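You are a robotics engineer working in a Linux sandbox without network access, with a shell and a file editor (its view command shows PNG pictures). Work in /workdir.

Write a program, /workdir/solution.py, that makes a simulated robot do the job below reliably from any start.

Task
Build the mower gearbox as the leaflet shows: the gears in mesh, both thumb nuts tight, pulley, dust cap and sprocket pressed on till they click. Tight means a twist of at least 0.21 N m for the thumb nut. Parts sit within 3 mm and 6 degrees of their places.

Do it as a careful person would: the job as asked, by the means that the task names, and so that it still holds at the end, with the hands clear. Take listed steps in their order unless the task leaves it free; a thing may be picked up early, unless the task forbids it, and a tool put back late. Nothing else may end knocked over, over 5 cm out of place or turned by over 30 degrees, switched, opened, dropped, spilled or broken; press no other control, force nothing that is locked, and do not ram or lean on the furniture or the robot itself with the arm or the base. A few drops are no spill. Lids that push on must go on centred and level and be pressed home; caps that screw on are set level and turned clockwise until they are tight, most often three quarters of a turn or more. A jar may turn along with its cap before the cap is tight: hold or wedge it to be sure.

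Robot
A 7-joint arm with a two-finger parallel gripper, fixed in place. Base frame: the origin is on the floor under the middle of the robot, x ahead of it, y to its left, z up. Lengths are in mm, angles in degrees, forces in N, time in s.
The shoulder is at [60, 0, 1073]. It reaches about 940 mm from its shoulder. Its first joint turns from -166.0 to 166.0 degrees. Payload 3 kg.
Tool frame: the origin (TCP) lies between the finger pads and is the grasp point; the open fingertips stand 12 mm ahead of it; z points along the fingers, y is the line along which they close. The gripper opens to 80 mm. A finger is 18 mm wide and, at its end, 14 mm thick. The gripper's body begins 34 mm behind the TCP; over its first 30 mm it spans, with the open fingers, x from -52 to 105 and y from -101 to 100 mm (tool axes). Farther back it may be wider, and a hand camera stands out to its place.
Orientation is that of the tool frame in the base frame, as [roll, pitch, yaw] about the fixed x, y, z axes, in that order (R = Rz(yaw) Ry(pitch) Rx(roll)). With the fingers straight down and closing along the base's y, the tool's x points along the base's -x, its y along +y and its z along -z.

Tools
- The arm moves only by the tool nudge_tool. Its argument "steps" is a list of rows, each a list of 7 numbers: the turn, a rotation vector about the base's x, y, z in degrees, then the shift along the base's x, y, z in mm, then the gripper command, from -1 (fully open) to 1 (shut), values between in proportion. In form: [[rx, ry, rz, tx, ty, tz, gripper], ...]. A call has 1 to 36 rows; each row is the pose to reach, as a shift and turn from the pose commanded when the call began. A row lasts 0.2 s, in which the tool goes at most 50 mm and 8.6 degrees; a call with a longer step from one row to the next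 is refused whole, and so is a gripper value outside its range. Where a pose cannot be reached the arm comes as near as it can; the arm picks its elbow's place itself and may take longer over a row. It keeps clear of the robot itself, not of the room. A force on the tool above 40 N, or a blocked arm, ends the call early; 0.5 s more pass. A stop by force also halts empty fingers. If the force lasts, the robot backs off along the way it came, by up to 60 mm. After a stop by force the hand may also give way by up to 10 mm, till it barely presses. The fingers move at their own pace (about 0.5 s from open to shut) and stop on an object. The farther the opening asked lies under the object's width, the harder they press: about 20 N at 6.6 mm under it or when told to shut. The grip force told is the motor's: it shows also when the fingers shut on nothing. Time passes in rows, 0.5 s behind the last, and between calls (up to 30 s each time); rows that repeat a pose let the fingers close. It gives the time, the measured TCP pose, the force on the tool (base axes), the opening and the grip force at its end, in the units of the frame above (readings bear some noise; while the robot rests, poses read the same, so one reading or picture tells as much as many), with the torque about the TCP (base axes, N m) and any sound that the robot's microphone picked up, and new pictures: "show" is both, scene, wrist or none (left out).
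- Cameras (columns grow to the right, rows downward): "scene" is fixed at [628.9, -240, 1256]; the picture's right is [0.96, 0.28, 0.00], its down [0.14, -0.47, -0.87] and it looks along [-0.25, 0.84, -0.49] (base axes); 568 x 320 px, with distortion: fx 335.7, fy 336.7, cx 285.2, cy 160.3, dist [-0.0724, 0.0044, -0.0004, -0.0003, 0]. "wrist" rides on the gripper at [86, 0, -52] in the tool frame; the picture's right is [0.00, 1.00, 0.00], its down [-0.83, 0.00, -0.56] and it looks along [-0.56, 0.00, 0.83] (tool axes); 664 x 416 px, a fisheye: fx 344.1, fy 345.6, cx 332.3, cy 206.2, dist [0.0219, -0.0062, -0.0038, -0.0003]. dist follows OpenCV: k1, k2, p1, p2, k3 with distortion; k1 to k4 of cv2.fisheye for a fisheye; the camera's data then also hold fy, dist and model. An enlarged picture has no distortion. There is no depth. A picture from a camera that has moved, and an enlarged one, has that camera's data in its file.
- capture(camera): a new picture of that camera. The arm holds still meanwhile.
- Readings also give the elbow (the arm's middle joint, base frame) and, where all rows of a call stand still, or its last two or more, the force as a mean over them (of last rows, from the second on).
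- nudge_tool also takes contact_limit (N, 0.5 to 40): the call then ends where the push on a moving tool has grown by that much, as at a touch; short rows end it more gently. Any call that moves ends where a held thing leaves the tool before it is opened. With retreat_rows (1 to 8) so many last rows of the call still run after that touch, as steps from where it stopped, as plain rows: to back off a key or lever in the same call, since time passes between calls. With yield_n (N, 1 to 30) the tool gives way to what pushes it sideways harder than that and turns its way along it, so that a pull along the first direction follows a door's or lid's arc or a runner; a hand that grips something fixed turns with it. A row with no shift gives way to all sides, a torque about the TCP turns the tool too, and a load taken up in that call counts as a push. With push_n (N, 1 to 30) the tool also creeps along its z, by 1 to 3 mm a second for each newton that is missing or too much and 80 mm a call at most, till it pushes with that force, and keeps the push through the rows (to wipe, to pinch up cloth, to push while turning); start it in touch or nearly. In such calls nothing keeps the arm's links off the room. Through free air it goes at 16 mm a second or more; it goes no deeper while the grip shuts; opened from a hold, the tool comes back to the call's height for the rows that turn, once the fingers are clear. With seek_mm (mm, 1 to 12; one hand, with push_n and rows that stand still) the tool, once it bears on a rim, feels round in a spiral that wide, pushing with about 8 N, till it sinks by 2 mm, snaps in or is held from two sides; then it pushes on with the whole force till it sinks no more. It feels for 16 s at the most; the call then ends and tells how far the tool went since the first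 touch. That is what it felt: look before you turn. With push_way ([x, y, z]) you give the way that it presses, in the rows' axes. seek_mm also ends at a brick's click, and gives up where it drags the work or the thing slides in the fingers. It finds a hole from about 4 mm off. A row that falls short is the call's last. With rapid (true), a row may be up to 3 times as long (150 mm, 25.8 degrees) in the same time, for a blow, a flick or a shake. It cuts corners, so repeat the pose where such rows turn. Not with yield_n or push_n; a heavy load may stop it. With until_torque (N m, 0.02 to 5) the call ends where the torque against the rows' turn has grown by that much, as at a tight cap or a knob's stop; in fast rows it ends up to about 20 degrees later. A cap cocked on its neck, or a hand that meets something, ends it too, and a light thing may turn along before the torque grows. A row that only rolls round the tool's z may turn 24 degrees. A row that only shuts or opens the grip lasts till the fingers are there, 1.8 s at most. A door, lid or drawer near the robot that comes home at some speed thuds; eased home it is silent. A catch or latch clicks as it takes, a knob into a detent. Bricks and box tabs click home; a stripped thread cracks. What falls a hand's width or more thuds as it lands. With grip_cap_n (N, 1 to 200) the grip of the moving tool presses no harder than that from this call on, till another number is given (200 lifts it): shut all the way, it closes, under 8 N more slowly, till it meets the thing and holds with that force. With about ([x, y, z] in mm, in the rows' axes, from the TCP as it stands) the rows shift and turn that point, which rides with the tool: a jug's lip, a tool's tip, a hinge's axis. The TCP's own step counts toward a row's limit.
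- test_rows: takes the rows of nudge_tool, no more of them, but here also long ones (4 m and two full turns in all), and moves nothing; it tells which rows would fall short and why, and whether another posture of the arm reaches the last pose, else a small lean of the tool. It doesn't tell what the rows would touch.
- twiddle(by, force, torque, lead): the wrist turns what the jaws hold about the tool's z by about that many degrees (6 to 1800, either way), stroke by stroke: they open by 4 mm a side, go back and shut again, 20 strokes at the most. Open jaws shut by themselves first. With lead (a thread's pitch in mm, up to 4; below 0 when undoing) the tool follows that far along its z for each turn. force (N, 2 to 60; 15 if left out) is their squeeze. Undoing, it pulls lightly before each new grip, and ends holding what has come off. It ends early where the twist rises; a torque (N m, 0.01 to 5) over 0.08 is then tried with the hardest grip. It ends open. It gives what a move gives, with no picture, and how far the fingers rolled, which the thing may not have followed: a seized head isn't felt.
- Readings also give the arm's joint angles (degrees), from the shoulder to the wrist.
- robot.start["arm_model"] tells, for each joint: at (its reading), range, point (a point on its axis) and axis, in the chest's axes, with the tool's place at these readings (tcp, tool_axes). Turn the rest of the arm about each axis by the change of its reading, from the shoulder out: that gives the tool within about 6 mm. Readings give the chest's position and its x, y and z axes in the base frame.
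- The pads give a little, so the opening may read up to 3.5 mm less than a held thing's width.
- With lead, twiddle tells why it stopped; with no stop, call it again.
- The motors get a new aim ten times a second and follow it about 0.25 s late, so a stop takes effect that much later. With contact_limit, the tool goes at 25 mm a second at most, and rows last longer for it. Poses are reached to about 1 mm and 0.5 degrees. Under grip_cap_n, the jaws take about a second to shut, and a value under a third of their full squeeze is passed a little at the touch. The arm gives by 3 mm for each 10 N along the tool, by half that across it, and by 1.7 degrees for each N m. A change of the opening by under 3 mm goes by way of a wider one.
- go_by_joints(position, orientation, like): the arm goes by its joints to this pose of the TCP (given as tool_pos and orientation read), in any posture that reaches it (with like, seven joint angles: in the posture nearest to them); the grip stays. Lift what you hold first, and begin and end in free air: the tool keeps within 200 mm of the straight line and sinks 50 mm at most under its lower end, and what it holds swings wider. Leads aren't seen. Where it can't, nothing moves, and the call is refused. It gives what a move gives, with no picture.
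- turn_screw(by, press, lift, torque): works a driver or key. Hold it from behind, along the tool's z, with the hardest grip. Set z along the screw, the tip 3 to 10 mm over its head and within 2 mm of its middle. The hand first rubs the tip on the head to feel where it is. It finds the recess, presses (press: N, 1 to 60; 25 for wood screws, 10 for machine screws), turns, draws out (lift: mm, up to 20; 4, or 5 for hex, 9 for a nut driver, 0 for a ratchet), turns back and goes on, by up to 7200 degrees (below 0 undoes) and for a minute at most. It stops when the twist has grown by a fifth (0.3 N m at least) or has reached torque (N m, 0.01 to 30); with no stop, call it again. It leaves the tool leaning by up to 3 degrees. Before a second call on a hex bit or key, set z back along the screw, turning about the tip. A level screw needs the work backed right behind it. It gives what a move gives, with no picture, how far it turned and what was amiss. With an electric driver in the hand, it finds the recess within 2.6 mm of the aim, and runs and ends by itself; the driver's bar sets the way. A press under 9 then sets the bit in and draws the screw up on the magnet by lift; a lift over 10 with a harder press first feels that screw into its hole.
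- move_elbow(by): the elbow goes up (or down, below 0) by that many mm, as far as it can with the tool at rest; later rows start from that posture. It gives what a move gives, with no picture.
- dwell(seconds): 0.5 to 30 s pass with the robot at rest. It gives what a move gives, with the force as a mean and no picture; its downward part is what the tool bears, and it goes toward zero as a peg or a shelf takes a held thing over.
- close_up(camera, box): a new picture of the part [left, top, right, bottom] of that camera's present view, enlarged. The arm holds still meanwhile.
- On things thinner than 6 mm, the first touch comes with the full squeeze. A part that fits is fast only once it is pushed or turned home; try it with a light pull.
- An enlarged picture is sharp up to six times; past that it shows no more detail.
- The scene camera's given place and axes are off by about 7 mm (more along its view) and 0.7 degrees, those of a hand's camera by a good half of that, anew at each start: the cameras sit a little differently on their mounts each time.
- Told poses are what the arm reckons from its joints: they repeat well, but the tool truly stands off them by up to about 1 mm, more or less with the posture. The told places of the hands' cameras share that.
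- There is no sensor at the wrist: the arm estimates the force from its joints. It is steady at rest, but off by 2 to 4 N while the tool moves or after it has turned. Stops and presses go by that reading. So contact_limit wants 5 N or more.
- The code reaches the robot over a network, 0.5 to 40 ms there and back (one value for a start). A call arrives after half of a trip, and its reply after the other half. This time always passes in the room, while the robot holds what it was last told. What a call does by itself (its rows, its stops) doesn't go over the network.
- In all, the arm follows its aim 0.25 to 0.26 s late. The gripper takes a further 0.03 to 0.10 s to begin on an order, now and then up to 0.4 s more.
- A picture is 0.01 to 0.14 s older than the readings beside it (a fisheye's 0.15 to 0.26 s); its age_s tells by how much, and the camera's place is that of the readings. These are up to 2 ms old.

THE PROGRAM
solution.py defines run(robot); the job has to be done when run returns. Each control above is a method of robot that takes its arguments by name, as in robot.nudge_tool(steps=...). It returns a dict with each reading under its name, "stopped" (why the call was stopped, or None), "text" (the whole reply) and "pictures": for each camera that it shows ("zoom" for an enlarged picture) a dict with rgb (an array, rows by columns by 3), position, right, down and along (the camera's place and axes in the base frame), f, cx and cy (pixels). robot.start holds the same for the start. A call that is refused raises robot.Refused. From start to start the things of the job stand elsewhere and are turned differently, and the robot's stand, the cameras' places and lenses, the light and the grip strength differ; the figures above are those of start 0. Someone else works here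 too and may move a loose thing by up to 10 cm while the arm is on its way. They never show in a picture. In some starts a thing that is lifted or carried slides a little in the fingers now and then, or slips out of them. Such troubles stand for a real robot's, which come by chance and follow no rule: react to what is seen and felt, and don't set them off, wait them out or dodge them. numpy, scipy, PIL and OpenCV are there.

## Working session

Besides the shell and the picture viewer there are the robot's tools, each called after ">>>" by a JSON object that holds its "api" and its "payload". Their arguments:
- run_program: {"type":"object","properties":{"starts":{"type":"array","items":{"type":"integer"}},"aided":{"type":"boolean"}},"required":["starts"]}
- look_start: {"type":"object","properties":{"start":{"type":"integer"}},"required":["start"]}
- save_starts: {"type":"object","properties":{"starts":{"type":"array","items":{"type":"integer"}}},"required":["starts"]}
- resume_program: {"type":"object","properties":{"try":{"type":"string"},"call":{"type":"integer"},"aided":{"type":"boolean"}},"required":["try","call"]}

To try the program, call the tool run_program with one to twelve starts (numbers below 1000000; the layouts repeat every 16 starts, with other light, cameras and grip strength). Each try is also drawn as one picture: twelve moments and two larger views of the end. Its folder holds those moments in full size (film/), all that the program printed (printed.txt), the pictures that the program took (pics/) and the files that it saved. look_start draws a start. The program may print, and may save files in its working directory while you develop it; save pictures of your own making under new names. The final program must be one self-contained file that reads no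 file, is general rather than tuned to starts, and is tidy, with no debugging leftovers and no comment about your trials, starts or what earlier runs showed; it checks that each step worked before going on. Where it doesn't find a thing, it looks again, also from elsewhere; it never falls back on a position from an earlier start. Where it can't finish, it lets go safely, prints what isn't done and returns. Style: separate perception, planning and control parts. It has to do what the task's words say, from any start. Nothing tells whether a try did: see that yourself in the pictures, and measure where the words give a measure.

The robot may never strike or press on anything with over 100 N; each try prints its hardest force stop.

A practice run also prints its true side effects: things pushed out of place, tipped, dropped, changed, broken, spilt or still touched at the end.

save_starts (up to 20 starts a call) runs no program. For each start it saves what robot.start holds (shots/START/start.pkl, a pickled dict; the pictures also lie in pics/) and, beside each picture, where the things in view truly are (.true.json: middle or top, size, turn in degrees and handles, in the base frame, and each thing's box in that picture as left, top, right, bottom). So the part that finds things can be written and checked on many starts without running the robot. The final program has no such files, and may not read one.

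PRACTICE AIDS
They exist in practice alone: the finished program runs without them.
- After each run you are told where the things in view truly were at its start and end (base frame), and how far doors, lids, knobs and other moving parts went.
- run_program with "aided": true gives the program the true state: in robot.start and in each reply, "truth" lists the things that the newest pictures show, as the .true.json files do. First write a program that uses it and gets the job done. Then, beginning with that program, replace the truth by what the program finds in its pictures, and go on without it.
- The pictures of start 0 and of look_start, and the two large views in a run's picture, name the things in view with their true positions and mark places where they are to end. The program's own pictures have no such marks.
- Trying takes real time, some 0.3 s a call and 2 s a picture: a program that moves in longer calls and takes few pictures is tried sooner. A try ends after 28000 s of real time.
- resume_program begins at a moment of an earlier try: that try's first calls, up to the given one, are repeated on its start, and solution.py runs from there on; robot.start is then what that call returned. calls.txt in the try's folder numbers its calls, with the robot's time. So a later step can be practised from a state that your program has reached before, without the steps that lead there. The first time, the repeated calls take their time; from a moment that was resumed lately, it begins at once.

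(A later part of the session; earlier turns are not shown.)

```bash
cd /workdir && cat src/d3_grasps.py
```

```text
@dataclass(eq=False)
class Grasp:
    """The tool's pose in a part's frame, the width held, the lean against the part's axis, and how poor a hold it is."""

    pose: np.ndarray
    width: float
    lean: float
    cost: float


@lru_cache
def grasps_of(kind):
    """The holds in which the pads bear on one band of the part and nothing else touches it."""
    pad_middle, pad_half = np.array([0, 0, 3.0]), np.array([7.8, 1, 8.0])
    body = hand_points(0)[(hand_points(0)[:, 2] < -32) & (hand_points(0)[:, 2] > -90) & (abs(hand_points(0)[:, 1]) < 6)]
    grasps = []
    for (width, low, high), lean in itertools.product(kind.grips, np.arange(-180, 180, 5) if kind.round else [0]):
        places = plan_grid((-12.5, 12) if lean % 180 else (0, 0), (low - 13, high + 13), 1.25)
        poses = pose_of(tool_rotation(0.0, lean * DEG), places[..., [0, 2, 1]])
        line = np.linspace(low + 0.5, high - 0.5, 40)[:, None] * UP
        borne = (abs(carry(inverse(poses), line) - pad_middle) < pad_half).all(-1)
        bearing = borne.mean(-1) * (high - low - 1)
        centres = borne @ line / np.maximum(borne.sum(-1, keepdims=True), 1)
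        off_pad = np.linalg.norm(carry(poses, pad_middle) - centres, axis=-1)
        costs = 8 / np.maximum(bearing, 1) + off_pad / 10 + abs(centres[..., 2] - kind.weight_z) / 40
        kept = costs == costs.min(1, keepdims=True)
        kept[::2, ::2] = True
        poses, costs = poses[kept & (bearing > 3.5)], costs[kept & (bearing > 3.5)]
        finger = plan_grid((-11, 10.5), (-34, FINGER_REACH + 0.5), 2.2, width / 2 + 1.2).reshape(-1, 3)[:, [0, 2, 1]]
        clear = (kind.distance(carry(poses, finger)).min(1) > 0.7) & (kind.distance(carry(poses, body)).min(1) > 3)
        grasps += [Grasp(shifted(pose, aside * EX), width, lean * DEG, cost + abs(aside) / 12)
                   for pose, cost in zip(poses[clear], costs[clear]) for aside in ([0] if kind.round else range(-30, 31, 15))]
    return grasps


@lru_cache
def releases_of(kind):
    """The tilts at which a part may be let go on a flat, each with the tilt at which it then comes to rest."""
    tilts = np.arange(181)
    height = kind.depth(UP * np.cos(tilts * DEG)[:, None]) + (kind.weight_z - kind.middle[2]) * np.cos(tilts * DEG)
    rests = tilts
    for _ in tilts:
        options = np.clip(rests + np.array([[0], [-1], [1]]), 0, 180)
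        rests = options[height[options].argmin(0), tilts]
    return [(tilt * DEG, rests[tilt] * DEG) for tilt in range(0, 181, 5)
            if abs(tilt - rests[tilt]) <= 15 and rests[min(tilt + 14, 180)] <= rests[tilt]]


def spins_of(kind, step=10):
    """The turns about its axis after which a part looks the same to the fingers."""
    return pose_of(turn(np.outer(np.arange(0, 360, step if kind.round else 180) * DEG, UP)))


def approach_of(pose):
    """The steepest way out from a grasp that keeps the part between the fingers."""
    return unit(UP - pose[..., 2:3, 1] * pose[..., :3, 1])


@dataclass
class Stand:
    """A pose of the tool with its joint angles, its fingers' opening, and how cramped or awkward it is."""

    pose: np.ndarray
    angles: np.ndarray
    opening: float
    cost: float


def hand_height(poses, opening):
    """The height of the hand's lowest point in each of these poses."""
    points = hand_points(opening, True)
    corners = points[spatial.ConvexHull(points).vertices]
    return (poses[:, 2, :3] @ corners.T).min(1) + poses[:, 2, 3]


def best_in_groups(costs, groups):
    """The index of the cheapest member of each group, cheapest first."""
    order = np.argsort(costs)
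    return order[np.sort(np.unique(groups[order], return_index=True)[1])]


def find_stands(kinematics, terrain, poses, costs, groups, opening):
    """Of each group of poses the best one that the arm can take, cheapest first, as (index, stand)."""
    chosen = np.flatnonzero((poses[:, 2, 2] < -np.cos(70 * DEG)) & (abs(poses[:, 2, 1]) < np.sin(40 * DEG)))
    chosen = chosen[terrain.room(poses[chosen], hand_points(opening, True), 1) > 0]
    low = terrain.room(shifted(poses[chosen], -1.5 * UP), hand_points(opening, True), 2)
    total = costs[chosen] + np.choose(low, (1.5, 0.7, 0)) + 2 * abs(poses[chosen, 2, 1]) + 2 * (1 + poses[chosen, 2, 2])
    order = best_in_groups(total, groups[chosen])[:300]
    chosen, total = chosen[order], total[order]
    rooms = [terrain.room(shifted(poses[chosen], rise * approach_of(poses[chosen])), hand_points(opening))
             for rise in (0, 20)]
    total = total + np.choose(np.minimum(*rooms), (np.inf, 3, 1.2, 0.5, 0.2, 0))
    chosen, total = chosen[np.isfinite(total)], total[np.isfinite(total)]
    if not len(chosen):
        return []
    angles, awkward = postures(kinematics, terrain, poses[chosen])
    total += awkward
    return [(chosen[k], Stand(poses[chosen[k]], angles[k], opening, total[k]))
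            for k in np.argsort(total) if np.isfinite(total[k])]


@dataclass
class Transfer:
    """How a part is taken and where it is put: on its seat or, with `resting`, down again to lie as that part."""

    grasp: Grasp
    pick: Stand
    place: Stand
    resting: Part = None

    @property
    def cost(self):
        return self.pick.cost + self.place.cost


class TransferPlanner:
    """Plans how one loose part gets to its seat, by way of other holds where it lies badly."""

    def __init__(self, kinematics, scene, part, seat):
        self.kinematics, self.scene, self.part, self.seat = kinematics, scene, part, seat
        self.terrain = Terrain(scene, without=part)
        self.seatings = {}

    def plan(self):
        """The next transfer on the best way to the seat; or None."""
        direct = self.direct(self.part)
        if direct and direct.cost < 7:
            return direct
        turning = self.turning(self.part)
        if turning and turning.place.cost < 5.5:
            return turning
        return self.carrying() or turning or direct

    def turning(self, part):
        """The best transfer that sets the part down again nearer to upright, and lets it go on from there; or None."""
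        transfers = self._staged(part, lambda rest: rest < part.tilt - 20 * DEG, 0)
        return next((one for one in transfers if self.direct(one.resting) or self.turning(one.resting)), None)

    def carrying(self):
        """The best transfer to a free spot where the part is easier to deal with; or None."""
        transfers = self._staged(self.part, lambda rest: rest >= self.part.tilt - 20 * DEG, 50)
        return next((one for one in transfers if self.direct(one.resting) or self.turning(one.resting)), None)

    def clearing(self):
        """The best transfer that takes the part well away from where it lies; or None."""
        return next(iter(self._staged(self.part, lambda rest: True, 140)), None)

    def direct(self, part):
        """The best transfer straight to the seat, or None."""
        grasps = [grasp for grasp in grasps_of(part.kind) if abs(grasp.lean) <= 60 * DEG * (part.kind in SHAFTS)]
        costs = [(grasp.lean != 0) + abs(grasp.lean) / DEG / 15 + (0 if grasp.lean else self._seating_cost(grasp))
                 for grasp in grasps]
        for grasp, pick in self._picks(part, grasps, costs)[:20]:
            if self.seating(grasp):
                pick.cost -= 0 if grasp.lean else self._seating_cost(grasp)
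                return Transfer(grasp, pick, self.seating(grasp)[0])
        return None

    def seating(self, grasp):
        """The stands, best first, in which this grasp holds the part on its seat."""
        if grasp not in self.seatings:
            poses = self.seat @ spins_of(self.part.kind, 5) @ grasp.pose
            found = find_stands(self.kinematics, self.terrain, poses, np.zeros(len(poses)), np.arange(len(poses)),
                                grasp.width + 8)
            self.seatings[grasp] = [stand for _, stand in found]
        return self.seatings[grasp]

    def reach_down(self, height, width):
        """The best stand with the fingers straight down, this far apart, at a height over the seat; or None."""
        stands = self.seating(Grasp(pose_of(tool_rotation(0.0), height * UP), width, 0.0, 0.0))
        return stands[0] if stands else None

    def _seating_cost(self, grasp):
        return min((stand.cost for stand in self.seating(grasp)), default=99)

    def _picks(self, part, grasps, costs):
        """The ways to take the part in these grasps, best first, as (grasp, stand)."""
        kind, found = part.kind, []
        frames = [kind.posed(part.middle, way * part.axis) for way in (1, -1)[:1 + kind.ends_alike]]
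        frames = (np.array(frames if kind.round else [part.pose])[:, None] @ spins_of(kind)).reshape(-1, 4, 4)
        floor = carry(part.pose, kind.skin)[:, 2].min()
        for width, (play, dearer) in itertools.product({grasp.width for grasp in grasps}, ((14, 0), (6, 1.2))):
            some = [k for k, grasp in enumerate(grasps) if grasp.width == width]
            poses = (frames @ np.array([grasps[k].pose for k in some])[:, None]).reshape(-1, 4, 4)
            priors = np.repeat([costs[k] + grasps[k].cost + dearer for k in some], len(frames))
            groups = np.add.outer([round(grasps[k].lean / DEG) * len(frames) for k in some], np.arange(len(frames))).ravel()
            heights = hand_height(poses, width + play) - floor
            able = np.flatnonzero((heights > Terrain.GAP) & (poses[:, 2, 2] < 0))
            able = able[np.unique([best_in_groups(priors[able] - gain * np.minimum(heights[able], most), groups[able])
                                   for gain, most in ((0, 0), (1, 2.4), (0.5, 7), (0.5, 16), (0.5, 40))])]
            found += [(grasps[some[able[index] // len(frames)]], stand) for index, stand
                      in find_stands(self.kinematics, self.terrain, poses[able], priors[able], groups[able], width + play)]
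        for (_, stand), failed in itertools.product(found, self.scene.failed_picks):
            stand.cost += 3 * (np.abs(stand.pose - failed)[:3] < (0.3, 0.3, 0.3, 12)).all()
        return sorted(found, key=lambda pair: pair[1].cost)

    def _staged(self, part, wanted, least):
        """Some transfers, best first, to free spots at `least` this far off, where the part rests at a `wanted` tilt."""
        kind, options = part.kind, {}
        grasps = grasps_of(kind)
        poses = np.array([grasp.pose for grasp in grasps])
        for (tilt, rest), side in itertools.product(releases_of(kind), (1, -1)):
            if wanted(rest):
                axis = turn(side * tilt * EY) @ UP
                lying = pose_of(turn(side * tilt * EY), UP * kind.depth(axis) - axis * kind.height / 2)
                heights, steepness = hand_height(lying @ poses, 60), -(lying @ poses)[:, 2, 2]
                costs = (8 * (rest > 0) + rest / DEG / 20 + abs(tilt - rest) / DEG / 6 + 2 * ramp(-heights, -6, -2)
                         + 2 * (1 - steepness))
                for k in np.flatnonzero((heights > 2) & (steepness > 0.4)):
                    if costs[k] < options.get(grasps[k], [np.inf])[0]:
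                        options[grasps[k]] = costs[k], lying, side * rest
        transfers, tried = [], []
        for grasp, pick in self._picks(part, list(options), [option[0] for option in options.values()]):
            if grasp.lean not in tried and len(tried) < 5:
                tried.append(grasp.lean)
                transfers += self._set_downs(part, grasp, pick, *options[grasp][1:], least)[:2]
        return sorted(transfers, key=lambda transfer: transfer.cost)[:6]

    def _set_downs(self, part, grasp, pick, lying, rest, least):
        """Transfers, best first, that let the part go as `lying` on a free spot at `least` this far away.

        The poorer the hold, the more a long way counts against it.
        """
        kind, weakness = part.kind, max(1.5 * (grasp.cost - 2), 0.1)
        spots, costs = free_spots(self.terrain, self.kinematics, part, rest)
        ways = np.linalg.norm((spots - part.middle)[:, :2], axis=1)
        costs = np.where(ways >= least, costs + weakness * ways / 40, np.inf)
        best = np.argsort(costs)[:min(14, np.isfinite(costs).sum())]
        spins = spins_of(kind, 15)
        frames = (pose_of(position=spots[best])[:, None] @ spins).reshape(-1, 4, 4)
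        found = find_stands(self.kinematics, self.terrain, frames @ lying @ grasp.pose, np.repeat(costs[best], len(spins)),
                            np.arange(len(frames)), grasp.width + 14)
        axis = turn(rest * EY) @ UP
        resting = kind.posed(UP * kind.depth(axis), axis)
        transfers = [Transfer(grasp, pick, replace(stand, cost=stand.cost + weakness * abs(stand.angles - pick.angles).max()),
                              Part(kind, frames[index] @ resting)) for index, stand in found]
        return sorted(transfers, key=lambda transfer: transfer.cost)


def free_spots(terrain, kinematics, part, tilt):
    """Places on the board or the table where a part can rest at this tilt, and how cramped, far or risky each is."""
    grid = np.vstack([plan_grid((-480, 480), (-170, 80), 30).reshape(-1, 3), carry(terrain.to_bench, part.middle)])
    grid[:, 2] = 0
    on_board = BOARD.distance(grid) < 1
    grid[:, 2] = np.where(on_board, 0, TABLE_Z)
    spots = carry(inverse(terrain.to_bench), grid)

    def unevenness(reach):
        disc = np.vstack([circle(r, 8) for r in np.linspace(1, reach, 8)])
        return terrain.headroom(spots[:, None] + np.c_[disc, np.zeros(len(disc))], 1)

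    flat = (abs(unevenness(part.kind.size + 12)) < 1).all(1) & (grid[:, 1] > TABLE_EDGE_Y + 80)
    costs = (6 * np.clip(-unevenness(110), 0, 30).mean(1) / 30 + 2 * (abs(unevenness(60)) > 1).mean(1)
             + abs(np.linalg.norm((spots - kinematics.shoulder)[:, :2], axis=1) - 530) / 150)
    if tilt:
        costs += 3 * ramp(-grid[:, 1], 100, 170) + ~on_board
    return spots[flat], costs[flat]
```

```bash
cd /workdir && cat src/e4_handler.py src/f_builder.py src/e1_arm.py src/e2_mover.py
```

```text
class Handler:
    """Takes parts, carries them and lets them go."""

    TOUCH = 9.0
    PAD_GIVE = 1.0
    LIFT = 28.0

    def __init__(self, mover, scene):
        self.mover, self.arm, self.scene = mover, mover.arm, scene
        self.origin = None          # the stand in which the held part was taken, and the part as it lay
        self.lost = None            # the kind of a part that got away, and where

    def go(self, pose, angles):
        """Travels to a pose, in the posture nearest to these joint angles."""
        angles, reached = self.mover.kinematics.solve(pose[None], angles)
        arrived = reached[0] and self.mover.travel(Terrain(self.scene), pose, angles[0])
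        self.check_hold()
        if not arrived:
            raise Trouble("the arm found no way")

    def check_hold(self):
        if self.mover.has_lost_hold:
            place = carry(self.arm.pose, self.mover.held.middle)
            self.lost = self.mover.held.kind, np.r_[place[:2], self.scene.floor_under(place)]
            self.mover.held = None
            raise Trouble("the part slipped out of the fingers")

    def rise(self, height):
        self.arm.move(shifted(self.arm.aim, height * approach_of(self.arm.aim)), stride=15)

    def take(self, part, transfer, views):
        """Grips a loose part, after a last look at it from over the grasp, and lifts it."""
        arm, pick, kind = self.arm, transfer.pick, part.kind
        height = max(carry(part.pose, kind.skin)[:, 2].max() - pick.pose[2, 3], 0) + 35
        self.go(shifted(pick.pose, height * approach_of(pick.pose)), pick.angles)
        arm.move(opening=pick.opening, rest=2)
        goal = shifted(pick.pose, self._last_look(part, views))
        if not arm.move(goal, stride=10, contact_limit=self.TOUCH):
            if np.linalg.norm((arm.pose - goal)[:3, 3]) > 3:
                self.rise(height)
                raise Trouble("the fingers met something")
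            self.rise(1)
        arm.move(opening=0, rest=1)
        if abs(arm.width + self.PAD_GIVE - transfer.grasp.width) > 3.5:
            self.let_go(pick.opening, height)
            raise Trouble("the fingers did not close on the part")
        self.scene.loose.remove(part)
        miss = carry(inverse(arm.pose), goal[:3, 3]) * (1, 0, 1)
        self.mover.held, self.origin = Part(kind, shifted(inverse(transfer.grasp.pose), miss)), (pick, part)
        self.rise(self.LIFT)
        self.check_hold()

    def _last_look(self, part, views):
        """How far the part lies from where it was seen before."""
        view, screens = self.mover.snap(part.middle, part.kind.size + 12), self.scene.screens(part.middle, part)
        seen = fit_part([view], part.kind, part.pose, 1.5, (1, 1, 1, 0.01, 0.01, 0.05), screens)
        if seen.support < 0.55 * part.support or np.linalg.norm(seen.middle - part.middle) > 4:
            raise Trouble("the part is no longer where it was")
        return fit_part([*views, view], part.kind, part.pose, 1.5, blockers=screens).middle - part.middle

    def let_go(self, opening, height):
        self.arm.move(opening=opening, rest=1)
        self.mover.held = None
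        self.rise(height)

    def set_down(self, place, resting):
        """Lowers the held part onto a free spot till it touches, and lets it go."""
        arm = self.arm
        self.go(shifted(place.pose, 30 * UP), place.angles)
        if arm.move(shifted(place.pose, 8 * UP), stride=5, contact_limit=self.TOUCH):
            arm.move(shifted(place.pose, -10 * UP), stride=2, contact_limit=6)
        self.check_hold()
        self.rise(0.8)
        self.scene.loose.append(resting)
        if resting.tilt > 5 * DEG:
            arm.move(opening=arm.width + 5, rest=10)
        self.let_go(place.opening, resting.kind.height + 25)

    def put_back(self):
        """Puts the held part back where it was taken."""
        pick, part = self.origin
        held = self.mover.held
        axis = part.axis * np.sign(part.axis @ pick.pose[:3, :3] @ held.axis)
        pose = stood_on(pick.pose, held, part.middle - axis * held.kind.height / 2, axis)
        free = Terrain(self.scene).room(shifted(pose, 2 * UP)[None], hand_points(pick.opening), 1)[0]
        self.set_down(replace(pick, pose=pose) if free else pick, part)


class Builder:
    """Works through the leaflet, and tries each step again till it has worked."""

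    TRIES = 14

    def __init__(self, robot):
        self.mover = Mover(robot)
        self.scout = Scout(self.mover)
        self.scene = self.handler = self.fitter = None
        self.to_do = leaflet_order(-1)

    def prepare(self):
        self.scout.explore()
        self.scene, self.to_do = self.scout.scene, leaflet_order(self.scout.belt_side)
        self.handler = Handler(self.mover, self.scene)
        self.fitter = Fitter(self.handler, self.scout)

    def fill_next_seat(self):
        seat, reason = self.to_do[0], "it kept needing another hold"
        for _ in range(self.TRIES):
            try:
                if self.mover.held:
                    self.handler.put_back()
                if self._advance(seat):
                    self.to_do.pop(0)
                    return
            except Trouble as trouble:
                reason = trouble
                if isinstance(trouble, Deadlock):
                    break
                log('TROUBLE',trouble)
        raise Trouble(f"the {seat} could not be fitted: {reason}")

    def _planner(self, part, seat):
        return TransferPlanner(self.mover.kinematics, self.scene, part, self.scene.place(seat.x, 0, seat.z))

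    def _advance(self, seat):
        """Brings a part one transfer nearer to the seat; True once it is fitted."""
        if self.handler.lost:
            lost, self.handler.lost = self.handler.lost, None
            self.scout.search(*lost)
        part, aside = self._choose(seat)
        place, kind = part.middle, part.kind
        views = self.scout.locate(part)
        log('locate',part.kind.name,carry(inverse(self.scene.bench),part.middle).round(),part.middle-place,round(part.support,2),round(part.tilt/DEG),len(views))
        if not views:
            self.scout.search(kind, place)
            return False
        if not aside and seat.gap_of(self.scene, part) < (np.inf if kind in (NUT, *PRESS_ONS) else SEATED):
            self.scene.loose.remove(part)
            self.mover.arm.clicked = False
            self.fitter.secure(seat, part)
            return True
        transfer = self._planner(part, seat).clearing() if aside else self._planner(part, seat).plan()
        if transfer is None:
            raise Trouble("there is no way to take the part")
        log('transfer',round(transfer.grasp.lean/DEG),transfer.grasp.width,transfer.grasp.pose[:3,3],round(transfer.pick.cost,1),round(transfer.place.cost,1),transfer.resting and round(transfer.resting.tilt/DEG))
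        self.scene.failed_picks.append(transfer.pick.pose)
        self.handler.take(part, transfer, views)
        if transfer.resting:
            self.handler.set_down(transfer.place, transfer.resting)
        else:
            self.fitter.secure(seat, self.fitter.place(seat, transfer.place))
        self.scene.failed_picks.pop()
        return not transfer.resting

    def _choose(self, seat):
        """The part to take next, and whether it is only in the way of the one that is wanted."""
        scene = self.scene
        if all(part.kind is not seat.kind for part in scene.loose):
            self.scout.search(seat.kind)
        parts = [part for part in scene.loose if part.kind is seat.kind]
        if not parts:
            raise Deadlock("no such part was found")
        foot = scene.place(seat.x, 0, seat.z)[:3, 3]
        for part in parts:
            if part.distance(foot) < 40:
                return part, False
        planners = {part: self._planner(part, seat) for part in parts}
        direct = {part: planners[part].direct(part) for part in parts}
        for part in sorted(parts, key=lambda part: direct[part].cost if direct[part] else 50 + part.tilt):
            if direct[part] or planners[part].plan():
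                return part, False
        return self._hindrance(parts, seat) or (parts[0], False)

    def _hindrance(self, parts, seat):
        """A loose part that keeps the hand from one of these parts or from the seat, with True; or None."""
        foot = self.scene.place(seat.x, 0, seat.z)[:3, 3]
        for part in parts:
            nearness = {other: min(other.distance(foot), other.distance(part.middle))
                        for other in self.scene.loose if other is not part}
            near = [other for other in sorted(nearness, key=nearness.get) if nearness[other] < 130]
            cleared = replace(self.scene, loose=[other for other in self.scene.loose if other not in near])
            if near and TransferPlanner(self.mover.kinematics, cleared, part, pose_of(self.scene.bench[:3, :3], foot)).plan():
                return next(((other, True) for other in near if self._planner(other, seat).clearing()), None)
        return None

    def withdraw(self):
        """Lets go of anything still held, and takes the hand clear."""
        arm = self.mover.arm
        if self.mover.held:
            try:
                self.handler.put_back()
            except Trouble:
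                arm.move(shifted(arm.aim, -300 * UP), stride=5, contact_limit=8)
                self.handler.let_go(arm.width + 10, 40)
        arm.move(shifted(arm.aim, 100 * UP))


def run(robot):
    builder = Builder(robot)
    try:
        builder.prepare()
        while builder.to_do:
            builder.fill_next_seat()
        print("The gearbox is built.")
    except (Trouble, robot.Refused) as trouble:
        print(f"Stopped: {trouble}. Not done: {'; '.join(map(str, builder.to_do))}.")
    finally:
        builder.withdraw()


# =============================================================================
# Control
# =============================================================================

class Arm:
    """The robot's calls, in terms of poses of the tool."""

    ROWS = 36
    ROW_TURN = 8 * DEG
    GIVE = 0.35     # mm for each newton of push

    def __init__(self, robot):
        self.robot, self.reading = robot, robot.start
        self.aim, self.opening, self.clicked = self.pose, FULL_OPENING, False

    @property
    def pose(self):
        rotation = Rotation.from_euler("xyz", self.reading["orientation"], degrees=True)
        return pose_of(rotation.as_matrix(), self.reading["tool_pos"])

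    @property
    def angles(self):
        return np.radians(self.reading["joint angles"])

    @property
    def width(self):
        return self.reading["grip_width"]

    def move(self, *poses, opening=None, stride=30.0, rest=0, **options):
        """Goes through the poses in straight lines, then stands for `rest` rows; False where it was stopped."""
        self.opening = self.opening if opening is None else min(opening, FULL_OPENING)
        path = []
        for start, end in zip((self.aim, *poses), poses):
            vector, shift = turn_vector(end[:3, :3] @ start[:3, :3].T), end[:3, 3] - start[:3, 3]
            count = int(np.ceil(max(np.linalg.norm(shift) / stride, np.linalg.norm(vector) / self.ROW_TURN, 1)))
            path += [pose_of(turn(k / count * vector) @ start[:3, :3], start[:3, 3] + k / count * shift)
                     for k in range(1, count + 1)]
        path += [path[-1] if path else self.aim] * rest
        return all(self._rows(path[k:k + self.ROWS], options) for k in range(0, len(path), self.ROWS))

    def _rows(self, path, options):
        rows = [[*np.degrees(turn_vector(pose[:3, :3] @ self.aim[:3, :3].T)), *(pose[:3, 3] - self.aim[:3, 3]),
                 1 - 2 * self.opening / FULL_OPENING] for pose in path]
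        self.reading = self.robot.nudge_tool(steps=np.round(rows, 4).tolist(), **options)
        self.clicked |= any(word in str(self.reading.get("heard")) for word in ("snap", "click"))
        miss = self.pose - path[-1]
        whole = (not self.reading["stopped"] and np.abs(miss[:3, :3]).max() < 0.06
                 and np.linalg.norm(miss[:2 if "push_n" in options else 3, 3]) < 8)
        self.aim = path[-1] if whole else self.pose
        if whole and "push_n" in options:
            self.aim = shifted(self.aim, UP * ((self.pose - self.aim)[2, 3] - self.GIVE * options["push_n"]))
        return whole

    def press(self, force, *poses, rest=0, **options):
        """Creeps down till it pushes with this force, and keeps the push through the poses and `rest` rows."""
        return self.move(*poses, rest=min(rest, self.ROWS), push_n=force, push_way=[0, 0, -1], **options)

    def twiddle(self, degrees, squeeze, torque):
        """Screws what is between the jaws on (or off, below 0); True where the twist rose to this torque."""
        self.reading = self.robot.twiddle(by=degrees, force=squeeze, torque=torque, lead=THREAD_PITCH * np.sign(degrees))
        self.aim, self.opening = self.pose, self.width
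        return "rose to the torque" in str(self.reading["stopped"])

    def swing_to(self, pose, angles):
        """Goes by the joints to a pose in free air; False where it does not get there."""
        orientation = Rotation.from_matrix(pose[:3, :3]).as_euler("xyz", degrees=True)
        try:
            self.reading = self.robot.go_by_joints(position=pose[:3, 3].tolist(), orientation=orientation.tolist(),
                                                   like=np.degrees(angles).tolist())
        except self.robot.Refused:
            return False
        arrived = not self.reading["stopped"] and np.linalg.norm((self.pose - pose)[:3, 3]) < 8
        self.aim = pose if arrived else self.pose
        return arrived

    def settle(self):
        """Lets the arm come to rest in free air, and takes its pose as the aim if the two have drifted apart."""
        self.reading = self.robot.dwell(seconds=0.5)
        if np.linalg.norm((self.pose - self.aim)[:3, 3]) > 1.5 or not np.allclose(self.pose[:3, :3], self.aim[:3, :3], atol=0.012):
            self.aim = self.pose

    def picture(self, camera, box):
        return self.robot.close_up(camera=camera, box=[int(round(edge)) for edge in box])["pictures"]["zoom"]


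class Trouble(Exception):
    """A step did not work."""


class Deadlock(Trouble):
    """A step cannot work, however often it is tried."""


class Mover:
    """Takes the hand safely from place to place, and takes pictures with it."""

    def __init__(self, robot):
        self.arm = Arm(robot)
        self.kinematics = Kinematics(robot.start)
        picture = robot.start["pictures"]["wrist"]
        self.focal, self.centre = picture["f"], np.array([picture["cx"], picture["cy"]])
        self.size = np.array(picture["rgb"].shape[1::-1])
        self.mount = np.eye(4)
        self.held = None        # the part in the fingers, with its pose in the tool frame

    @property
    def hand(self):
        return hand_points(round(self.arm.width))

    @property
    def body(self):
        """Points on the hand and on the part that it holds."""
        return np.vstack([self.hand, carry(self.held.pose, self.held.kind.skin)]) if self.held else self.hand

    @property
    def has_lost_hold(self):
        return bool(self.held) and self.arm.width < 6

    def travel(self, terrain, goal, angles):
        """Goes to a pose over the things on the table, low and slowly with a part; False where there is no way."""
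        arm = self.arm
        if not self.held and self._is_hop(terrain, goal, angles):
            return arm.move(goal)
        if self.held:
            path = plan_carry(self.kinematics, terrain, arm.aim, arm.angles, goal, angles, self.body)
            if path and arm.move(*path, stride=18) and np.abs(angles - arm.angles).max() < 35 * DEG:
                return True
        for lowest in (60, 200) if self.held else (120, 60, 250):
            route = plan_route(self.kinematics, terrain, arm.aim, arm.angles, goal, angles, self.body, lowest)
            if route is None or self.has_lost_hold:
                continue
            rise, arrival, arrival_angles = route
            if (np.allclose(rise, arm.aim, atol=0.01) or arm.move(rise)) and arm.swing_to(arrival, arrival_angles):
                return np.allclose(arrival, goal, atol=0.01) or arm.move(goal)
        return False

    def _is_hop(self, terrain, goal, angles):
        start = self.arm.aim
        if np.abs(angles - self.arm.angles).max() > 25 * DEG or not np.allclose(start[:3, :3], goal[:3, :3], atol=0.05):
            return False
        line = shifted(start, np.linspace(0, 1, 12)[:, None] * (goal[:3, 3] - start[:3, 3]))
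        return bool((terrain.headroom(carry(line, self.body), 3) > 10).all())

    def snap(self, target, radius):
        """A view from where the hand stands, enlarged to show `radius` round the target."""
        self.arm.settle()
        ray = carry(inverse(self.arm.pose @ CAMERA_POSE), target)
        middle = self.focal * angle_between(ray, UP) * unit(ray[:2]) + self.centre
        half = int(np.clip(self.focal * np.arctan(radius / np.linalg.norm(ray)), 40, self.size[1] / 2))
        middle = np.clip(np.round(middle), half, self.size - half)
        picture = self.arm.picture("wrist", [*(middle - half), *(middle + half)])
        view = View.of(picture, [solid.moved(self.arm.pose) for solid in finger_solids(self.arm.width)])
        view.camera = view.camera @ self.mount
        return view

    def look(self, terrain, target, heading, slant, distance, radius, unlike=None):
        """A view of the target from about the wanted side, or None where the arm cannot get one."""
        for pose, angles in plan_looks(self.kinematics, terrain, target, heading, slant, distance, self.body, unlike):
            if self.travel(terrain, pose, angles):
                return self.snap(target, radius)
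        return None
```

```bash
cd /workdir && cat src/e3_scout.py src/d0_order.py src/c5_scene.py src/d2_paths.py; cat snap/t30.py; cat t31.py; cat v/t30a.txt | head -80
```

```text
class Scout:
    """Looks round and keeps the scene up to date."""

    def __init__(self, mover):
        self.mover = mover
        self.scene, self.palette, self.belt_side = None, None, -1.0

    def look(self, terrain, place, heading, slant, distance, radius, unlike=None):
        """As `Mover.look`, with the heading in the bench frame and the angles in degrees; a list of up to one view."""
        heading = heading * DEG + heading_of(self.scene.bench[:3, 0])
        view = self.mover.look(terrain, place, heading, slant * DEG, distance, radius, unlike)
        return [] if view is None else [view]

    def explore(self):
        """Finds the bench, calibrates the hand camera on the gearbox's base and finds the parts."""
        views = self._find_base()
        views += self._sweep()
        bores = carry(self.scene.bench, [(x, 0, BASE_TOP) for x in BORE_XS])
        self._calibrate([view for view in views if view.shows(bores).all()], views, 5)
        scene = self.scene
        scene.bench = shifted(scene.bench, CHAMFER * UP)
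        self.palette = Palette(views, scene.bench)
        self.belt_side = belt_end(views, scene.bench, self.palette)
        scene.leaflet = find_leaflet(views, scene.bench, self.palette)
        self._take_stock(views, 8)

    def _find_base(self):
        arm = self.mover.arm
        wide = [View.of(arm.picture(camera, [0, 0, *picture["rgb"].shape[1::-1]]))
                for camera, picture in arm.robot.start["pictures"].items()]
        for attempt in range(3):
            self.scene = Scene(find_bench(wide, (700, 760, 820))[0])
            self.scene.leaflet = self.scene.place(0, 150, TABLE_Z)
            views = []
            for sides, spread in (([(-90, 12, 340), (-50, 35, 330), (-130, 35, 330)], 60),
                                  ([(-170, 26, 205), (-90, 26, 205), (-10, 26, 205)], 8)):
                terrain, middle = Terrain(self.scene), carry(self.scene.bench, BASE_TOP * UP)
                views += [view for side in sides for view in self.look(terrain, middle, *side, 150)]
                if len(views) < 2 or self._calibrate(views, views, spread) < 0.45:
                    break
            else:
                return views
            wide += views
        raise Trouble("the gearbox's base was not found")

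    def _calibrate(self, base_views, views, spread):
        """Corrects the camera's mount and the bench frame where the base is clearly seen; tells how clearly."""
        change, bench = calibrate(base_views, self.scene.bench, spread)
        corrected = [replace(view, camera=view.camera @ change) for view in base_views]
        support = edge_support(corrected, BASE_FINE, bench)[0]
        if support >= 0.45:
            self.mover.mount, self.scene.bench = self.mover.mount @ change, bench
            for view in views:
                view.camera = view.camera @ change
        return support

    def _sweep(self, heading=-90, slant=12):
        terrain, xs = Terrain(self.scene), (-360, -180, 0, 180, 360)
        places = [(x, y, 0) for y, way in ((-190, 1), (-40, -1), (110, 1)) for x in xs[::way]]
        return [view for place in carry(self.scene.bench, places)
                for view in self.look(terrain, place, heading, slant, 340, 175)]

    def search(self, kind, near=None):
        """Looks for what is missing, round a place and then all over, till no part of this kind is missing."""
        if near is not None and kind in self.scene.missing():
            terrain = Terrain(self.scene)
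            self._take_stock([view for side in (-160, -90, -20)
                              for view in self.look(terrain, near, side, 18, 320, 170)], 3, near)
        for heading, slant in ((-140, 20), (-40, 20), (-90, 5)):
            if kind in self.scene.missing():
                self._take_stock(self._sweep(heading, slant), 10)

    def _take_stock(self, views, close_looks, near=None):
        """Adds the missing parts that the views show, with a close look at doubtful ones and at unexplained colours."""
        scene, looked = self.scene, []
        for _ in range(3):
            spots = [(colour, place) for colour, place in colour_spots(views, scene, self.palette)
                     if near is None or np.linalg.norm((place - near)[:2]) < 170]
            found = find_loose_parts(views, scene, self.palette, spots)
            scene.loose += found
            looked += [part.middle for part in found]
            for part in found:
                if part.support < 0.66:
                    self.locate(part)
            if not found:
                break
        for colour, place in spots:
            kinds = [kind for kind in STOCK if kind.colour == colour and kind in scene.missing()]
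            fresh = all(np.linalg.norm((place - other)[:2]) > 18 for other in looked)
            if kinds and close_looks and fresh and all(part.distance(place) > 8 for part in scene.loose):
                close_looks -= 1
                looked.append(place)
                near_views = self.near_views(place, max(kind.size for kind in kinds) + 35)
                scene.loose += filter(None, [near_views and recognise(near_views, scene, self.palette, kinds, place)])

    def near_views(self, place, radius, sides=(-135, -45), slant=26):
        """Views of a place from up to two sides, from near by where the arm gets there."""
        terrain, views = Terrain(self.scene), []
        for side in sides:
            unlike = views[0].eye if views else None
            views += (self.look(terrain, place, side, slant, 130 + radius, radius, unlike)
                      or self.look(terrain, place, side, slant + 15, 280 + radius, radius, unlike))
        return views

    def _identify(self, part, views):
        """The missing part that the views show where this one was thought to lie; or None."""
        scene, kind = self.scene, part.kind
        seen = fit_part(views, kind, part.pose, 2.5, blockers=scene.screens(part.middle))
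        rivals = [seen] if seen.plausible and self.palette.likeness(views, seen) > 0.2 else []
        if not rivals or seen.support < 0.72:
            kinds = [other for other in STOCK if other.colour == kind.colour and other in scene.missing()]
            rivals += filter(None, [recognise(views, scene, self.palette, kinds, part.middle)])
        return max(rivals, key=lambda rival: rival.evidence, default=None)

    def locate(self, part):
        """Looks closely at a loose part, in doubt from more sides, and notes what lies there.

        Gives the views if it is such a part.
        """
        scene, kind, views = self.scene, part.kind, []
        for sides, slant in (((-135, -45), 26), ((-90, -180), 38)):
            views += self.near_views(part.middle, kind.size + 35, sides, slant)
            scene.loose.remove(part)
            seen = self._identify(part, views) if views else None
            scene.loose.append(part)
            if seen and seen.support > 0.47:
                break
        if not seen:
            scene.loose.remove(part)
            return []
        part.kind, part.pose, part.support, part.length = seen.kind, seen.pose, seen.support, seen.length
        part.pose = scene.grounded(part)
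        return views if part.kind is kind else []

# =============================================================================
# Planning
# =============================================================================

SEATED = 3.0        # a part that is seen this near its seat is home


@dataclass(eq=False)
class Seat:
    """Where a part belongs: its foot's x and z in the bench frame, and the z at which it first meets its mate."""

    kind: Kind
    x: float
    z: float
    entry: float

    def __str__(self):
        return f"{self.kind.name} at {self.x:+.0f} mm along the base, {self.z:.0f} mm over the board"

    def mate(self, scene):
        """The outline and the pose of what the part goes on."""
        if self.kind in SHAFTS:
            return BUSH.fine, scene.place(self.x, 0, self.entry - BUSH.height)
        if self.entry == BASE_TOP:
            return BORE, scene.place(self.x, 0, BASE_TOP)
        return STUD if self.entry == STUD_TOP else SHAFT_END, scene.place(self.x, 0, self.entry)

    def gap_of(self, scene, part):
        """How far over the seat a part stands on its mate; infinite where it stands elsewhere or askew."""
        pose = inverse(scene.place(self.x, 0, self.z)) @ part.pose
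        if part.kind.ends_alike and pose[2, 2] < 0:
            pose = part.kind.posed(carry(pose, part.kind.middle), -pose[:3, 2])
        askew = angle_between(pose[:3, 2], UP) > 6 * DEG or (not part.kind.round and abs(pose[1, 0]) > 0.03)
        on_mate = np.linalg.norm(pose[:2, 3]) < 4 and -4 < pose[2, 3] < self.entry - self.z + 2
        return pose[2, 3] if on_mate and not askew else np.inf


def leaflet_order(belt_side):
    """The seats in the order of the leaflet's steps."""
    bores = [belt_side * x for x in BORE_XS[::-1]]
    return [*(Seat(BUSH, x, 12, BASE_TOP) for x in bores),
            *(Seat(kind, x, 14, 30) for kind, x in zip((PINION, DOUBLE, LARGE), bores)),
            *(Seat(PILLAR, x, BASE_TOP, STUD_TOP) for x in STUD_XS),
            Seat(BRIDGE, 0, 62, SHAFT_TOP),
            *(Seat(BUSH, x, 62, SHAFT_TOP) for x in bores),
            *(Seat(NUT, x, 72, STUD_TOP) for x in STUD_XS),
            *(Seat(kind, x, 82, SHAFT_TOP) for kind, x in zip((PULLEY, CAP, SPROCKET), bores))]


def meshing_turn(part, neighbours):
    """The least turn about the vertical that puts an upright shaft's teeth between those of its neighbour."""
    for other in neighbours:
        if abs(np.linalg.norm((other.pose - part.pose)[:2, 3]) - BORE_XS[2]) < 8:
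            for own, mate in itertools.product(part.kind.gears, other.kind.gears):
                if abs(own.z[0] - mate.z[0]) < 5:
                    toward = heading_of((part.pose - other.pose)[:3, 3])
                    lead = wrapped(heading_of(other.pose[:3, 0]) + mate.phase - toward, mate.period)
                    wanted = toward + np.pi - lead * mate.teeth / own.teeth + own.period / 2
                    return wrapped(wanted - own.phase - heading_of(part.pose[:3, 0]), own.period)
    return 0.0


def stood_on(tool, held, foot, axis=UP):
    """The pose nearest to `tool` in which the held part has its foot at a place and its axis that way."""
    part = tool @ held.pose
    return shifted(turned(tool, swing(part[:3, 2], axis), part[:3, 3]), foot - part[:3, 3])


def seating_pose(scene, seat, tool, held):
    """The tool's pose with the held part on its seat: the bridge along the base, a gear in mesh."""
    foot = scene.place(seat.x, 0, seat.z)[:3, 3]
    goal = stood_on(tool, held, foot)
    part = replace(held, pose=goal @ held.pose)
    if seat.kind is BRIDGE:
        return turned(goal, UP * wrapped(heading_of(scene.bench[:3, 0]) - heading_of(part.pose[:3, 0]), np.pi), foot)
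    return turned(goal, UP * meshing_turn(part, scene.fitted), foot)


@dataclass
class Scene:
    """What is known of the work place: the bench frame, the leaflet, the parts, and tool poses that failed."""

    bench: np.ndarray
    leaflet: np.ndarray = None
    loose: list = field(default_factory=list)
    fitted: list = field(default_factory=list)
    failed_picks: list = field(default_factory=list)

    def place(self, x, y, z):
        """A pose on the bench, with the bench's axes."""
        return self.bench @ pose_of(position=(x, y, z))

    def missing(self):
        """The kinds of the parts that are not accounted for, with repeats."""
        known = [part.kind for part in self.loose + self.fitted]
        return [kind for kind, count in STOCK.items() for _ in range(count - known.count(kind))]

    def floor_under(self, points):
        """How high the table, the fixtures and the fitted parts stand at these places."""
        above = points * (1, 1, 0) + 2000 * UP
        heights = np.full(points.shape[:-1], self.bench[2, 3] + TABLE_Z)
        for solid in [solid.moved(self.bench) for solid in FIXTURES] + [s for part in self.fitted for s in part.solids]:
            enter, leave = solid.crossing(above, -UP)
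            heights = np.where(enter < leave, np.maximum(heights, 2000 - enter), heights)
        return heights

    def floors_at(self, place, reach):
        """The heights at which the lowest point of a loose part may lie within `reach` of a place."""
        levels = self.floor_under(place + shift_grid(reach, 5))
        steps = np.arange(levels.min() - 2, levels.max() + 3, 2.0)
        gaps = levels - steps[:, None]
        return steps[((gaps > -3) & (gaps < 15)).sum(1) > 3]

    def grounded(self, part):
        """The pose of a part that was seen a little over or under what it lies on, set right."""
        points = carry(part.pose, part.kind.skin)
        gap = (points[:, 2] - self.floor_under(points)).min()
        return shifted(part.pose, -gap * UP) if abs(gap) < 2 else part.pose

    def known_things(self, colour):
        """The solids that account for this colour."""
        base = {"green": BASE_SOLIDS[:2], "grey": BASE_SOLIDS[2:]}.get(colour, [])
        solids = [solid.moved(self.bench) for solid in base + FENCES]
        solids += [solid for part in self.fitted + self.loose if part.kind.colour == colour for solid in part.solids]
        return solids if self.leaflet is None else solids + [LEAFLET.moved(self.leaflet)]

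    def blockers(self, without=None):
        """The base, the leaflet and all that is fitted."""
        solids = [solid.moved(self.bench) for solid in BASE_SOLIDS]
        solids += [solid for part in self.fitted if part is not without for solid in part.solids]
        return solids if self.leaflet is None else solids + [LEAFLET.moved(self.leaflet)]

    def screens(self, place, without=None):
        """All that may hide something at this place."""
        near = [part for part in self.loose if part is not without and part.distance(place) < 110]
        return self.blockers(without) + [solid for part in near for solid in part.solids] + [BOARD.moved(self.bench)]

    def obstacles(self, without=None):
        solids = [solid.moved(self.bench) for solid in FIXTURES + FENCES] + [ROBOT_COLUMN] + self.blockers(without)
        return solids + [solid for part in self.loose if part is not without for solid in part.solids]


class Terrain:
    """How high things stand over each spot of the table, also with them grown sideways by some margins."""

    PITCH = 1.5
    AREA = ((-720, 720), (-600, 480))
    MARGINS = (0.7, 2.2, 4.5, 9.0, 18.0, 36.0, 66.0)
    GAP = 0.7

    def __init__(self, scene, without=None):
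        self.to_bench = inverse(scene.bench)
        self.corner = np.array(self.AREA)[:, 0]
        grid = plan_grid(*self.AREA, self.PITCH, 1000)
        heights = np.full(grid.shape[:2], TABLE_Z, np.float32)
        for solid in scene.obstacles(without):
            solid = solid.moved(self.to_bench)
            reach = (np.abs(solid.pose[:3, :3]) @ solid.half)[:2] + self.PITCH
            (left, top), (right, bottom) = (self._cells(solid.pose[:2, 3] + side * reach) for side in (-1, 1))
            window = np.s_[top:bottom + 1, left:right + 1]
            enter, leave = solid.crossing(grid[window], -UP)
            heights[window] = np.maximum(heights[window], np.where(enter < leave, 1000 - enter, TABLE_Z))
        self.maps, grown = [], 0
        for margin in self.MARGINS:
            cells = int(np.ceil(margin / self.PITCH)) - grown
            heights = cv2.dilate(heights, cv2.getStructuringElement(cv2.MORPH_ELLIPSE, (2 * cells + 1,) * 2))
            self.maps.append(heights)
            grown += cells

    def _cells(self, points):
        limit = np.ptp(self.AREA, axis=1) / self.PITCH
        return np.clip((points[..., :2] - self.corner) / self.PITCH + 0.5, 0, limit).astype(np.int32)

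    def headroom(self, points, level):
        """How far points lie over what stands within the margin of that level."""
        points = points @ self.to_bench[:3, :3].T + self.to_bench[:3, 3]
        cells = self._cells(points)
        return points[..., 2] - self.maps[level][cells[..., 1], cells[..., 0]]

    def room(self, poses, points, levels=5):
        """For each pose of a body: how many of the margins its points keep, 0 where they touch."""
        kept, left = np.zeros(len(poses), int), np.arange(len(poses))
        for level in range(levels):
            chunks = np.array_split(left, len(left) * len(points) // 200000 + 1)
            left = np.concatenate([chunk[(self.headroom(carry(poses[chunk], points), level) > self.GAP).all(-1)]
                                   for chunk in chunks])
            kept[left] += 1
        return kept


@lru_cache
def hand_points(opening, coarse=False):
    """Points on the hand and its fingers, in the tool frame."""
    body = [Solid(solid.pose, solid.half + 1.5, solid.round).skin(200 if coarse else 8) for solid in HAND_BODY]
    fingers = np.vstack([solid.skin(5) for solid in finger_solids(opening)])
    tips = fingers[fingers[:, 2] > FINGER_REACH - 1]
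    return np.vstack(body + ([tips] + [solid.skin(200) for solid in finger_solids(opening)] if coarse else [fingers]))


def postures(kinematics, terrain, poses, seed=None):
    """Joint angles for each pose, and how awkward they are: infinite where the arm cannot stand so."""
    angles, reached = kinematics.solve(poses, seed)
    joints = kinematics.forward(angles)[1]
    links = np.stack([joints[:, 5], carry(poses, -WRIST_BACK * UP), 0.7 * joints[:, 5] + 0.3 * joints[:, 3]], 1)
    clear = (terrain.headroom(links, -1) > 68).all(1)
    spare = np.minimum(angles - kinematics.low, kinematics.high - angles).min(1)
    awkward = 2 * ramp(-spare, -15 * DEG, 0) + 2 * ramp(-angles[:, 3], -55 * DEG, -36 * DEG)
    return angles, np.where(reached & clear, awkward + abs(angles[:, [4, 6]]) @ (0.6, 0.1), np.inf)


def plan_route(kinematics, terrain, start, angles, goal, goal_angles, body, lowest):
    """The lowest safe swing of the joints from over one pose to over another: both its ends, and the last angles."""
    floor = -terrain.to_bench[2, 3]
    inward = [-unit((pose[:3, 3] - kinematics.shoulder) * (1, 1, 0)) for pose in (start, goal)]
    for height, drawn_in in itertools.product(range(lowest, 400, 45), (0, 60, 140)):
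        ends = np.array([shifted(pose, UP * max(0, floor + height - pose[2, 3]) + way * drawn_in * is_far)
                         for pose, way, is_far in zip((start, goal), inward, np.array([angles, goal_angles])[:, 3] < 1.2)])
        solved, reached = kinematics.solve(ends, np.array([angles, goal_angles]))
        sweep = kinematics.forward(np.linspace(*solved, 4 + int(np.abs(solved[1] - solved[0]).max() / 0.06)))[0]
        leads = np.array([shifted(pose, share * (end[:3, 3] - pose[:3, 3]))
                          for pose, end in zip((start, goal), ends) for share in (0.25, 0.5, 0.75)])
        if (reached.all() and (terrain.headroom(carry(sweep, body[::2]), 4) > 22).all()
                and terrain.room(leads, body, 1).all()):
            return ends[0], ends[1], solved[1]
    return None


def plan_carry(kinematics, terrain, start, angles, goal, goal_angles, body):
    """Poses on the straight way to a goal, just over what stands between; None where the arm cannot follow them."""
    count = 3 + int(max(np.linalg.norm((goal - start)[:3, 3]) / 20, np.abs(goal_angles - angles).max() / 0.12))
    seeds = np.linspace(angles, goal_angles, count)
    poses = kinematics.forward(seeds)[0]
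    poses[0], poses[-1], poses[:, :3, 3] = start, goal, np.linspace(start[:3, 3], goal[:3, 3], count)
    poses[1:-1, 2, 3] = min(start[2, 3], goal[2, 3])
    needed = ndimage.maximum_filter1d(poses[:, 2, 3] + 22 - terrain.headroom(carry(poses, body), 3).min(1), 3)
    needed[[0, -1]] = np.maximum(needed[[0, -1]], poses[[0, -1], 2, 3])
    poses[:, 2, 3] = np.minimum(np.maximum.accumulate(needed), np.maximum.accumulate(needed[::-1])[::-1])
    if poses[:, 2, 3].max() < max(start[2, 3], goal[2, 3]) + 130 and np.isfinite(postures(kinematics, terrain, poses, seeds)[1]).all():
        return [*poses, goal]
    return None


def plan_looks(kinematics, terrain, target, heading, slant, distance, body, unlike=None):
    """Poses (with joint angles) from which the camera sees a target, the nearest to the wanted view first."""
    turns, tips = (grid.ravel() * DEG for grid in np.meshgrid(np.arange(-180, 180, 20), (-20, -10, 0, 10, 20)))
    headings, slants = heading + turns, slant + tips
    eyes = target + distance * (level(headings) * np.sin(slants)[:, None] + UP * np.cos(slants)[:, None])
    rotations = tool_rotation(headings, CAMERA_SLANT - VIEW_RISE - slants)
    poses = pose_of(rotations, eyes - rotations @ CAMERA_PLACE)
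    angles, awkward = postures(kinematics, terrain, poses)
    cost = (abs(turns) + 3 * abs(tips)) / DEG / 30 + awkward
    cost[(terrain.headroom(carry(poses, body[::2]), 4) < 25).any(1)] = np.inf
    if unlike is not None:
        cost += 10 * (angle_between(eyes - target, unlike - target) < 25 * DEG)
    return [(poses[k], angles[k]) for k in np.argsort(cost)[:4] if np.isfinite(cost[k])]
from off import *
import sys
run=sys.argv[1]; rng=np.random.default_rng(int(sys.argv[2]))
def chain(b,p,seat):
    S=b.scene; out=[]; t=time.time()
    for k in range(6):
        r=TransferPlanner(b.mover.kinematics,S,p,S.place(seat.x,0,seat.z)).plan()
        if r is None: out.append('NONE'); break
        out.append(f'L{r.grasp.lean/DEG:.0f}g{r.grasp.cost:.1f}')
        if not r.resting: break
        out.append(f't{r.resting.tilt/DEG:.0f}'); S.loose.remove(p); p=r.resting; S.loose.append(p)
    else: out.append('LOOP')
    return ' '.join(out)+f' {time.time()-t:.0f}s'
for n in (3,4,5,6,9,12,14,15,16):
    b=state(run,f'done{n}'); kind=b.to_do[0].kind; pool=[]
    tilts=np.arange(181); h=kind.depth(UP*np.cos(tilts*DEG)[:,None])+(kind.weight_z-kind.middle[2])*np.cos(tilts*DEG)
    rests=[t for t in tilts if t>0 and h[t]<=h[max(t-3,0):t+4].min() and not (t==180 and (kind in SHAFTS or kind.ends_alike))]
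    for t in rests:
      for rep in range(int(sys.argv[3])):
        b=state(run,f'done{n}'); S=b.scene; seat=b.to_do[0]
        S.loose.remove([p for p in S.loose if p.kind is kind][0])
        while True:
            xy=rng.uniform((-400,-235),(400,130)); axis=level(rng.uniform(0,6.28))*np.sin(t*DEG)+UP*np.cos(t*DEG)
            p=Part(kind,kind.posed(carry(S.bench,(*xy,100)),axis)); pts=carry(p.pose,kind.skin); fl=S.floor_under(pts)
            p.pose=shifted(p.pose,-UP*(pts[:,2]-fl).min())
            low=carry(p.pose,kind.skin)[:,2].min()
            if abs(low-fl.min())<1 and all(s.distance(carry(p.pose,kind.skin)).min()>0 for s in S.blockers()+[s for q in S.loose for s in q.solids]): break
        S.loose.append(p)
        print(kind.name[:7],t,xy.round(),round(np.linalg.norm((p.middle-b.mover.kinematics.shoulder)[:2])),chain(b,p,seat),flush=True)
from off import *
b=state('021_start98','done3'); S=b.scene; seat=b.to_do[0]; kind=PINION
print(kind.weight_z,[(round(a/DEG),int(r/DEG+.5)) for a,r in releases_of(kind)],[(round(a/DEG),int(r/DEG+.5)) for a,r in releases_of(SPROCKET)])
S.loose.remove([p for p in S.loose if p.kind is kind][0])
for hd in (0,90,180,270):
    t=101*DEG; axis=level(np.array(hd*DEG))*np.sin(t)+UP*np.cos(t)
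    p=Part(kind,kind.posed(carry(S.bench,(262,-86,kind.depth(axis))),axis)); S.loose.append(p)
    pl=b._planner(p,seat); G=[g for g in grasps_of(kind) if abs(g.lean)<=70*DEG]
    picks=pl._picks(p,G,[abs(g.lean)/DEG/15 for g in G])
    print(hd,len(picks),[(round(g.lean/DEG),round(s.cost,1),len(pl.seating(g))) for g,s in picks[:30:2]],flush=True)
    S.loose.remove(p)
pinion  101 [262. -86.] 559 NONE 17s
pinion  101 [-237. -139.] 614 NONE 6s
double  33 [-176.  -58.] 649 L0g1.2 13s
double  33 [221. -11.] 624 L0g1.2 8s
double  90 [ 230. -165.] 474 L85g1.3 t33 L10g1.3 23s
double  90 [-228.   -2.] 723 L65g1.3 t33 L10g1.3 22s
double  116 [ 153. -170.] 460 L95g1.8 t33 L10g1.3 26s
double  116 [294.  -4.] 645 L85g1.3 t33 L10g1.3 21s
large g 50 [ 397. -146.] 550 L0g1.6 13s
large g 50 [69. 71.] 703 L35g1.1 7s
large g 90 [-312. -161.] 646 L-65g1.1 t50 L0g1.0 27s
large g 90 [-149. -121.] 581 L85g1.1 t50 L25g1.1 24s
large g 123 [215. -43.] 592 L-85g1.6 t50 L25g1.1 36s
large g 123 [273. -93.] 554 L90g1.3 t50 L25g1.1 21s
pillar 90 [199. -73.] 560 L65g1.9 t0 L0g0.7 14s
pillar 90 [ 399. -139.] 558 L60g2.1 t0 L0g0.7 12s
bush 68 [-298. -154.] 641 L-20g1.9 t0 L0g2.7 7s
bush 68 [289.  32.] 680 L45g1.9 t0 L0g2.7 6s
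bush 90 [-170.   51.] 744 L90g1.9 t68 L45g1.8 t0 L0g2.7 13s
bush 90 [219. -42.] 593 L65g1.7 t0 L0g2.7 6s
bush 180 [-277.  -49.] 710 L-125g2.6 t90 L-80g1.7 t68 L50g1.8 t0 L0g2.7 32s
bush 180 [ 174. -134.] 497 L-125g2.6 t90 L-40g1.7 t0 L0g2.7 25s
thumb n 54 [-306. -104.] 684 L-20g1.1 t0 L0g0.7 12s
thumb n 54 [ -91. -228.] 459 L-25g1.6 t0 L0g0.7 15s
thumb n 90 [ 308. -119.] 539 L-40g1.2 t0 L0g0.7 12s
thumb n 90 [-294.  -94.] 684 L60g1.2 t0 L0g0.7 12s
thumb n 180 [300. -82.] 572 L-130g2.0 t90 L-40g1.2 t0 L0g0.7 25s
thumb n 180 [341.  -8.] 655 L-130g1.7 t90 L-40g1.2 t0 L0g0.7 27s
pulley 90 [-309.  -65.] 717 L60g1.4 t0 L0g0.8 14s
pulley 90 [-381. -211.] 662 L-45g1.0 t0 L0g0.8 15s
pulley 180 [-178.  -34.] 671 L150g1.8 t90 L55g1.5 t0 L0g0.8 22s
pulley 180 [-183.  -25.] 682 L150g1.8 t90 L55g1.5 t0 L0g0.8 24s
dust ca 90 [-186. -132.] 591 L65g2.0 t0 L0g0.6 8s
dust ca 90 [ 197. -189.] 445 L60g1.6 t0 L0g0.6 8s
dust ca 180 [ 265. -170.] 478 L-130g1.5 t90 L60g1.6 t0 L0g0.6 19s
dust ca 180 [-243. -146.] 611 L-130g1.5 t90 L60g1.6 t0 L0g0.6 20s
sprocke 90 [ 18. -60.] 580 L55g1.8 t0 L0g1.2 12s
sprocke 90 [-229.   49.] 769 L-90g1.2 t90 L-35g1.7 t0 L0g1.2 25s
sprocke 180 [330. -47.] 615 NONE 9s
sprocke 180 [153.  69.] 698 NONE 8s
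```

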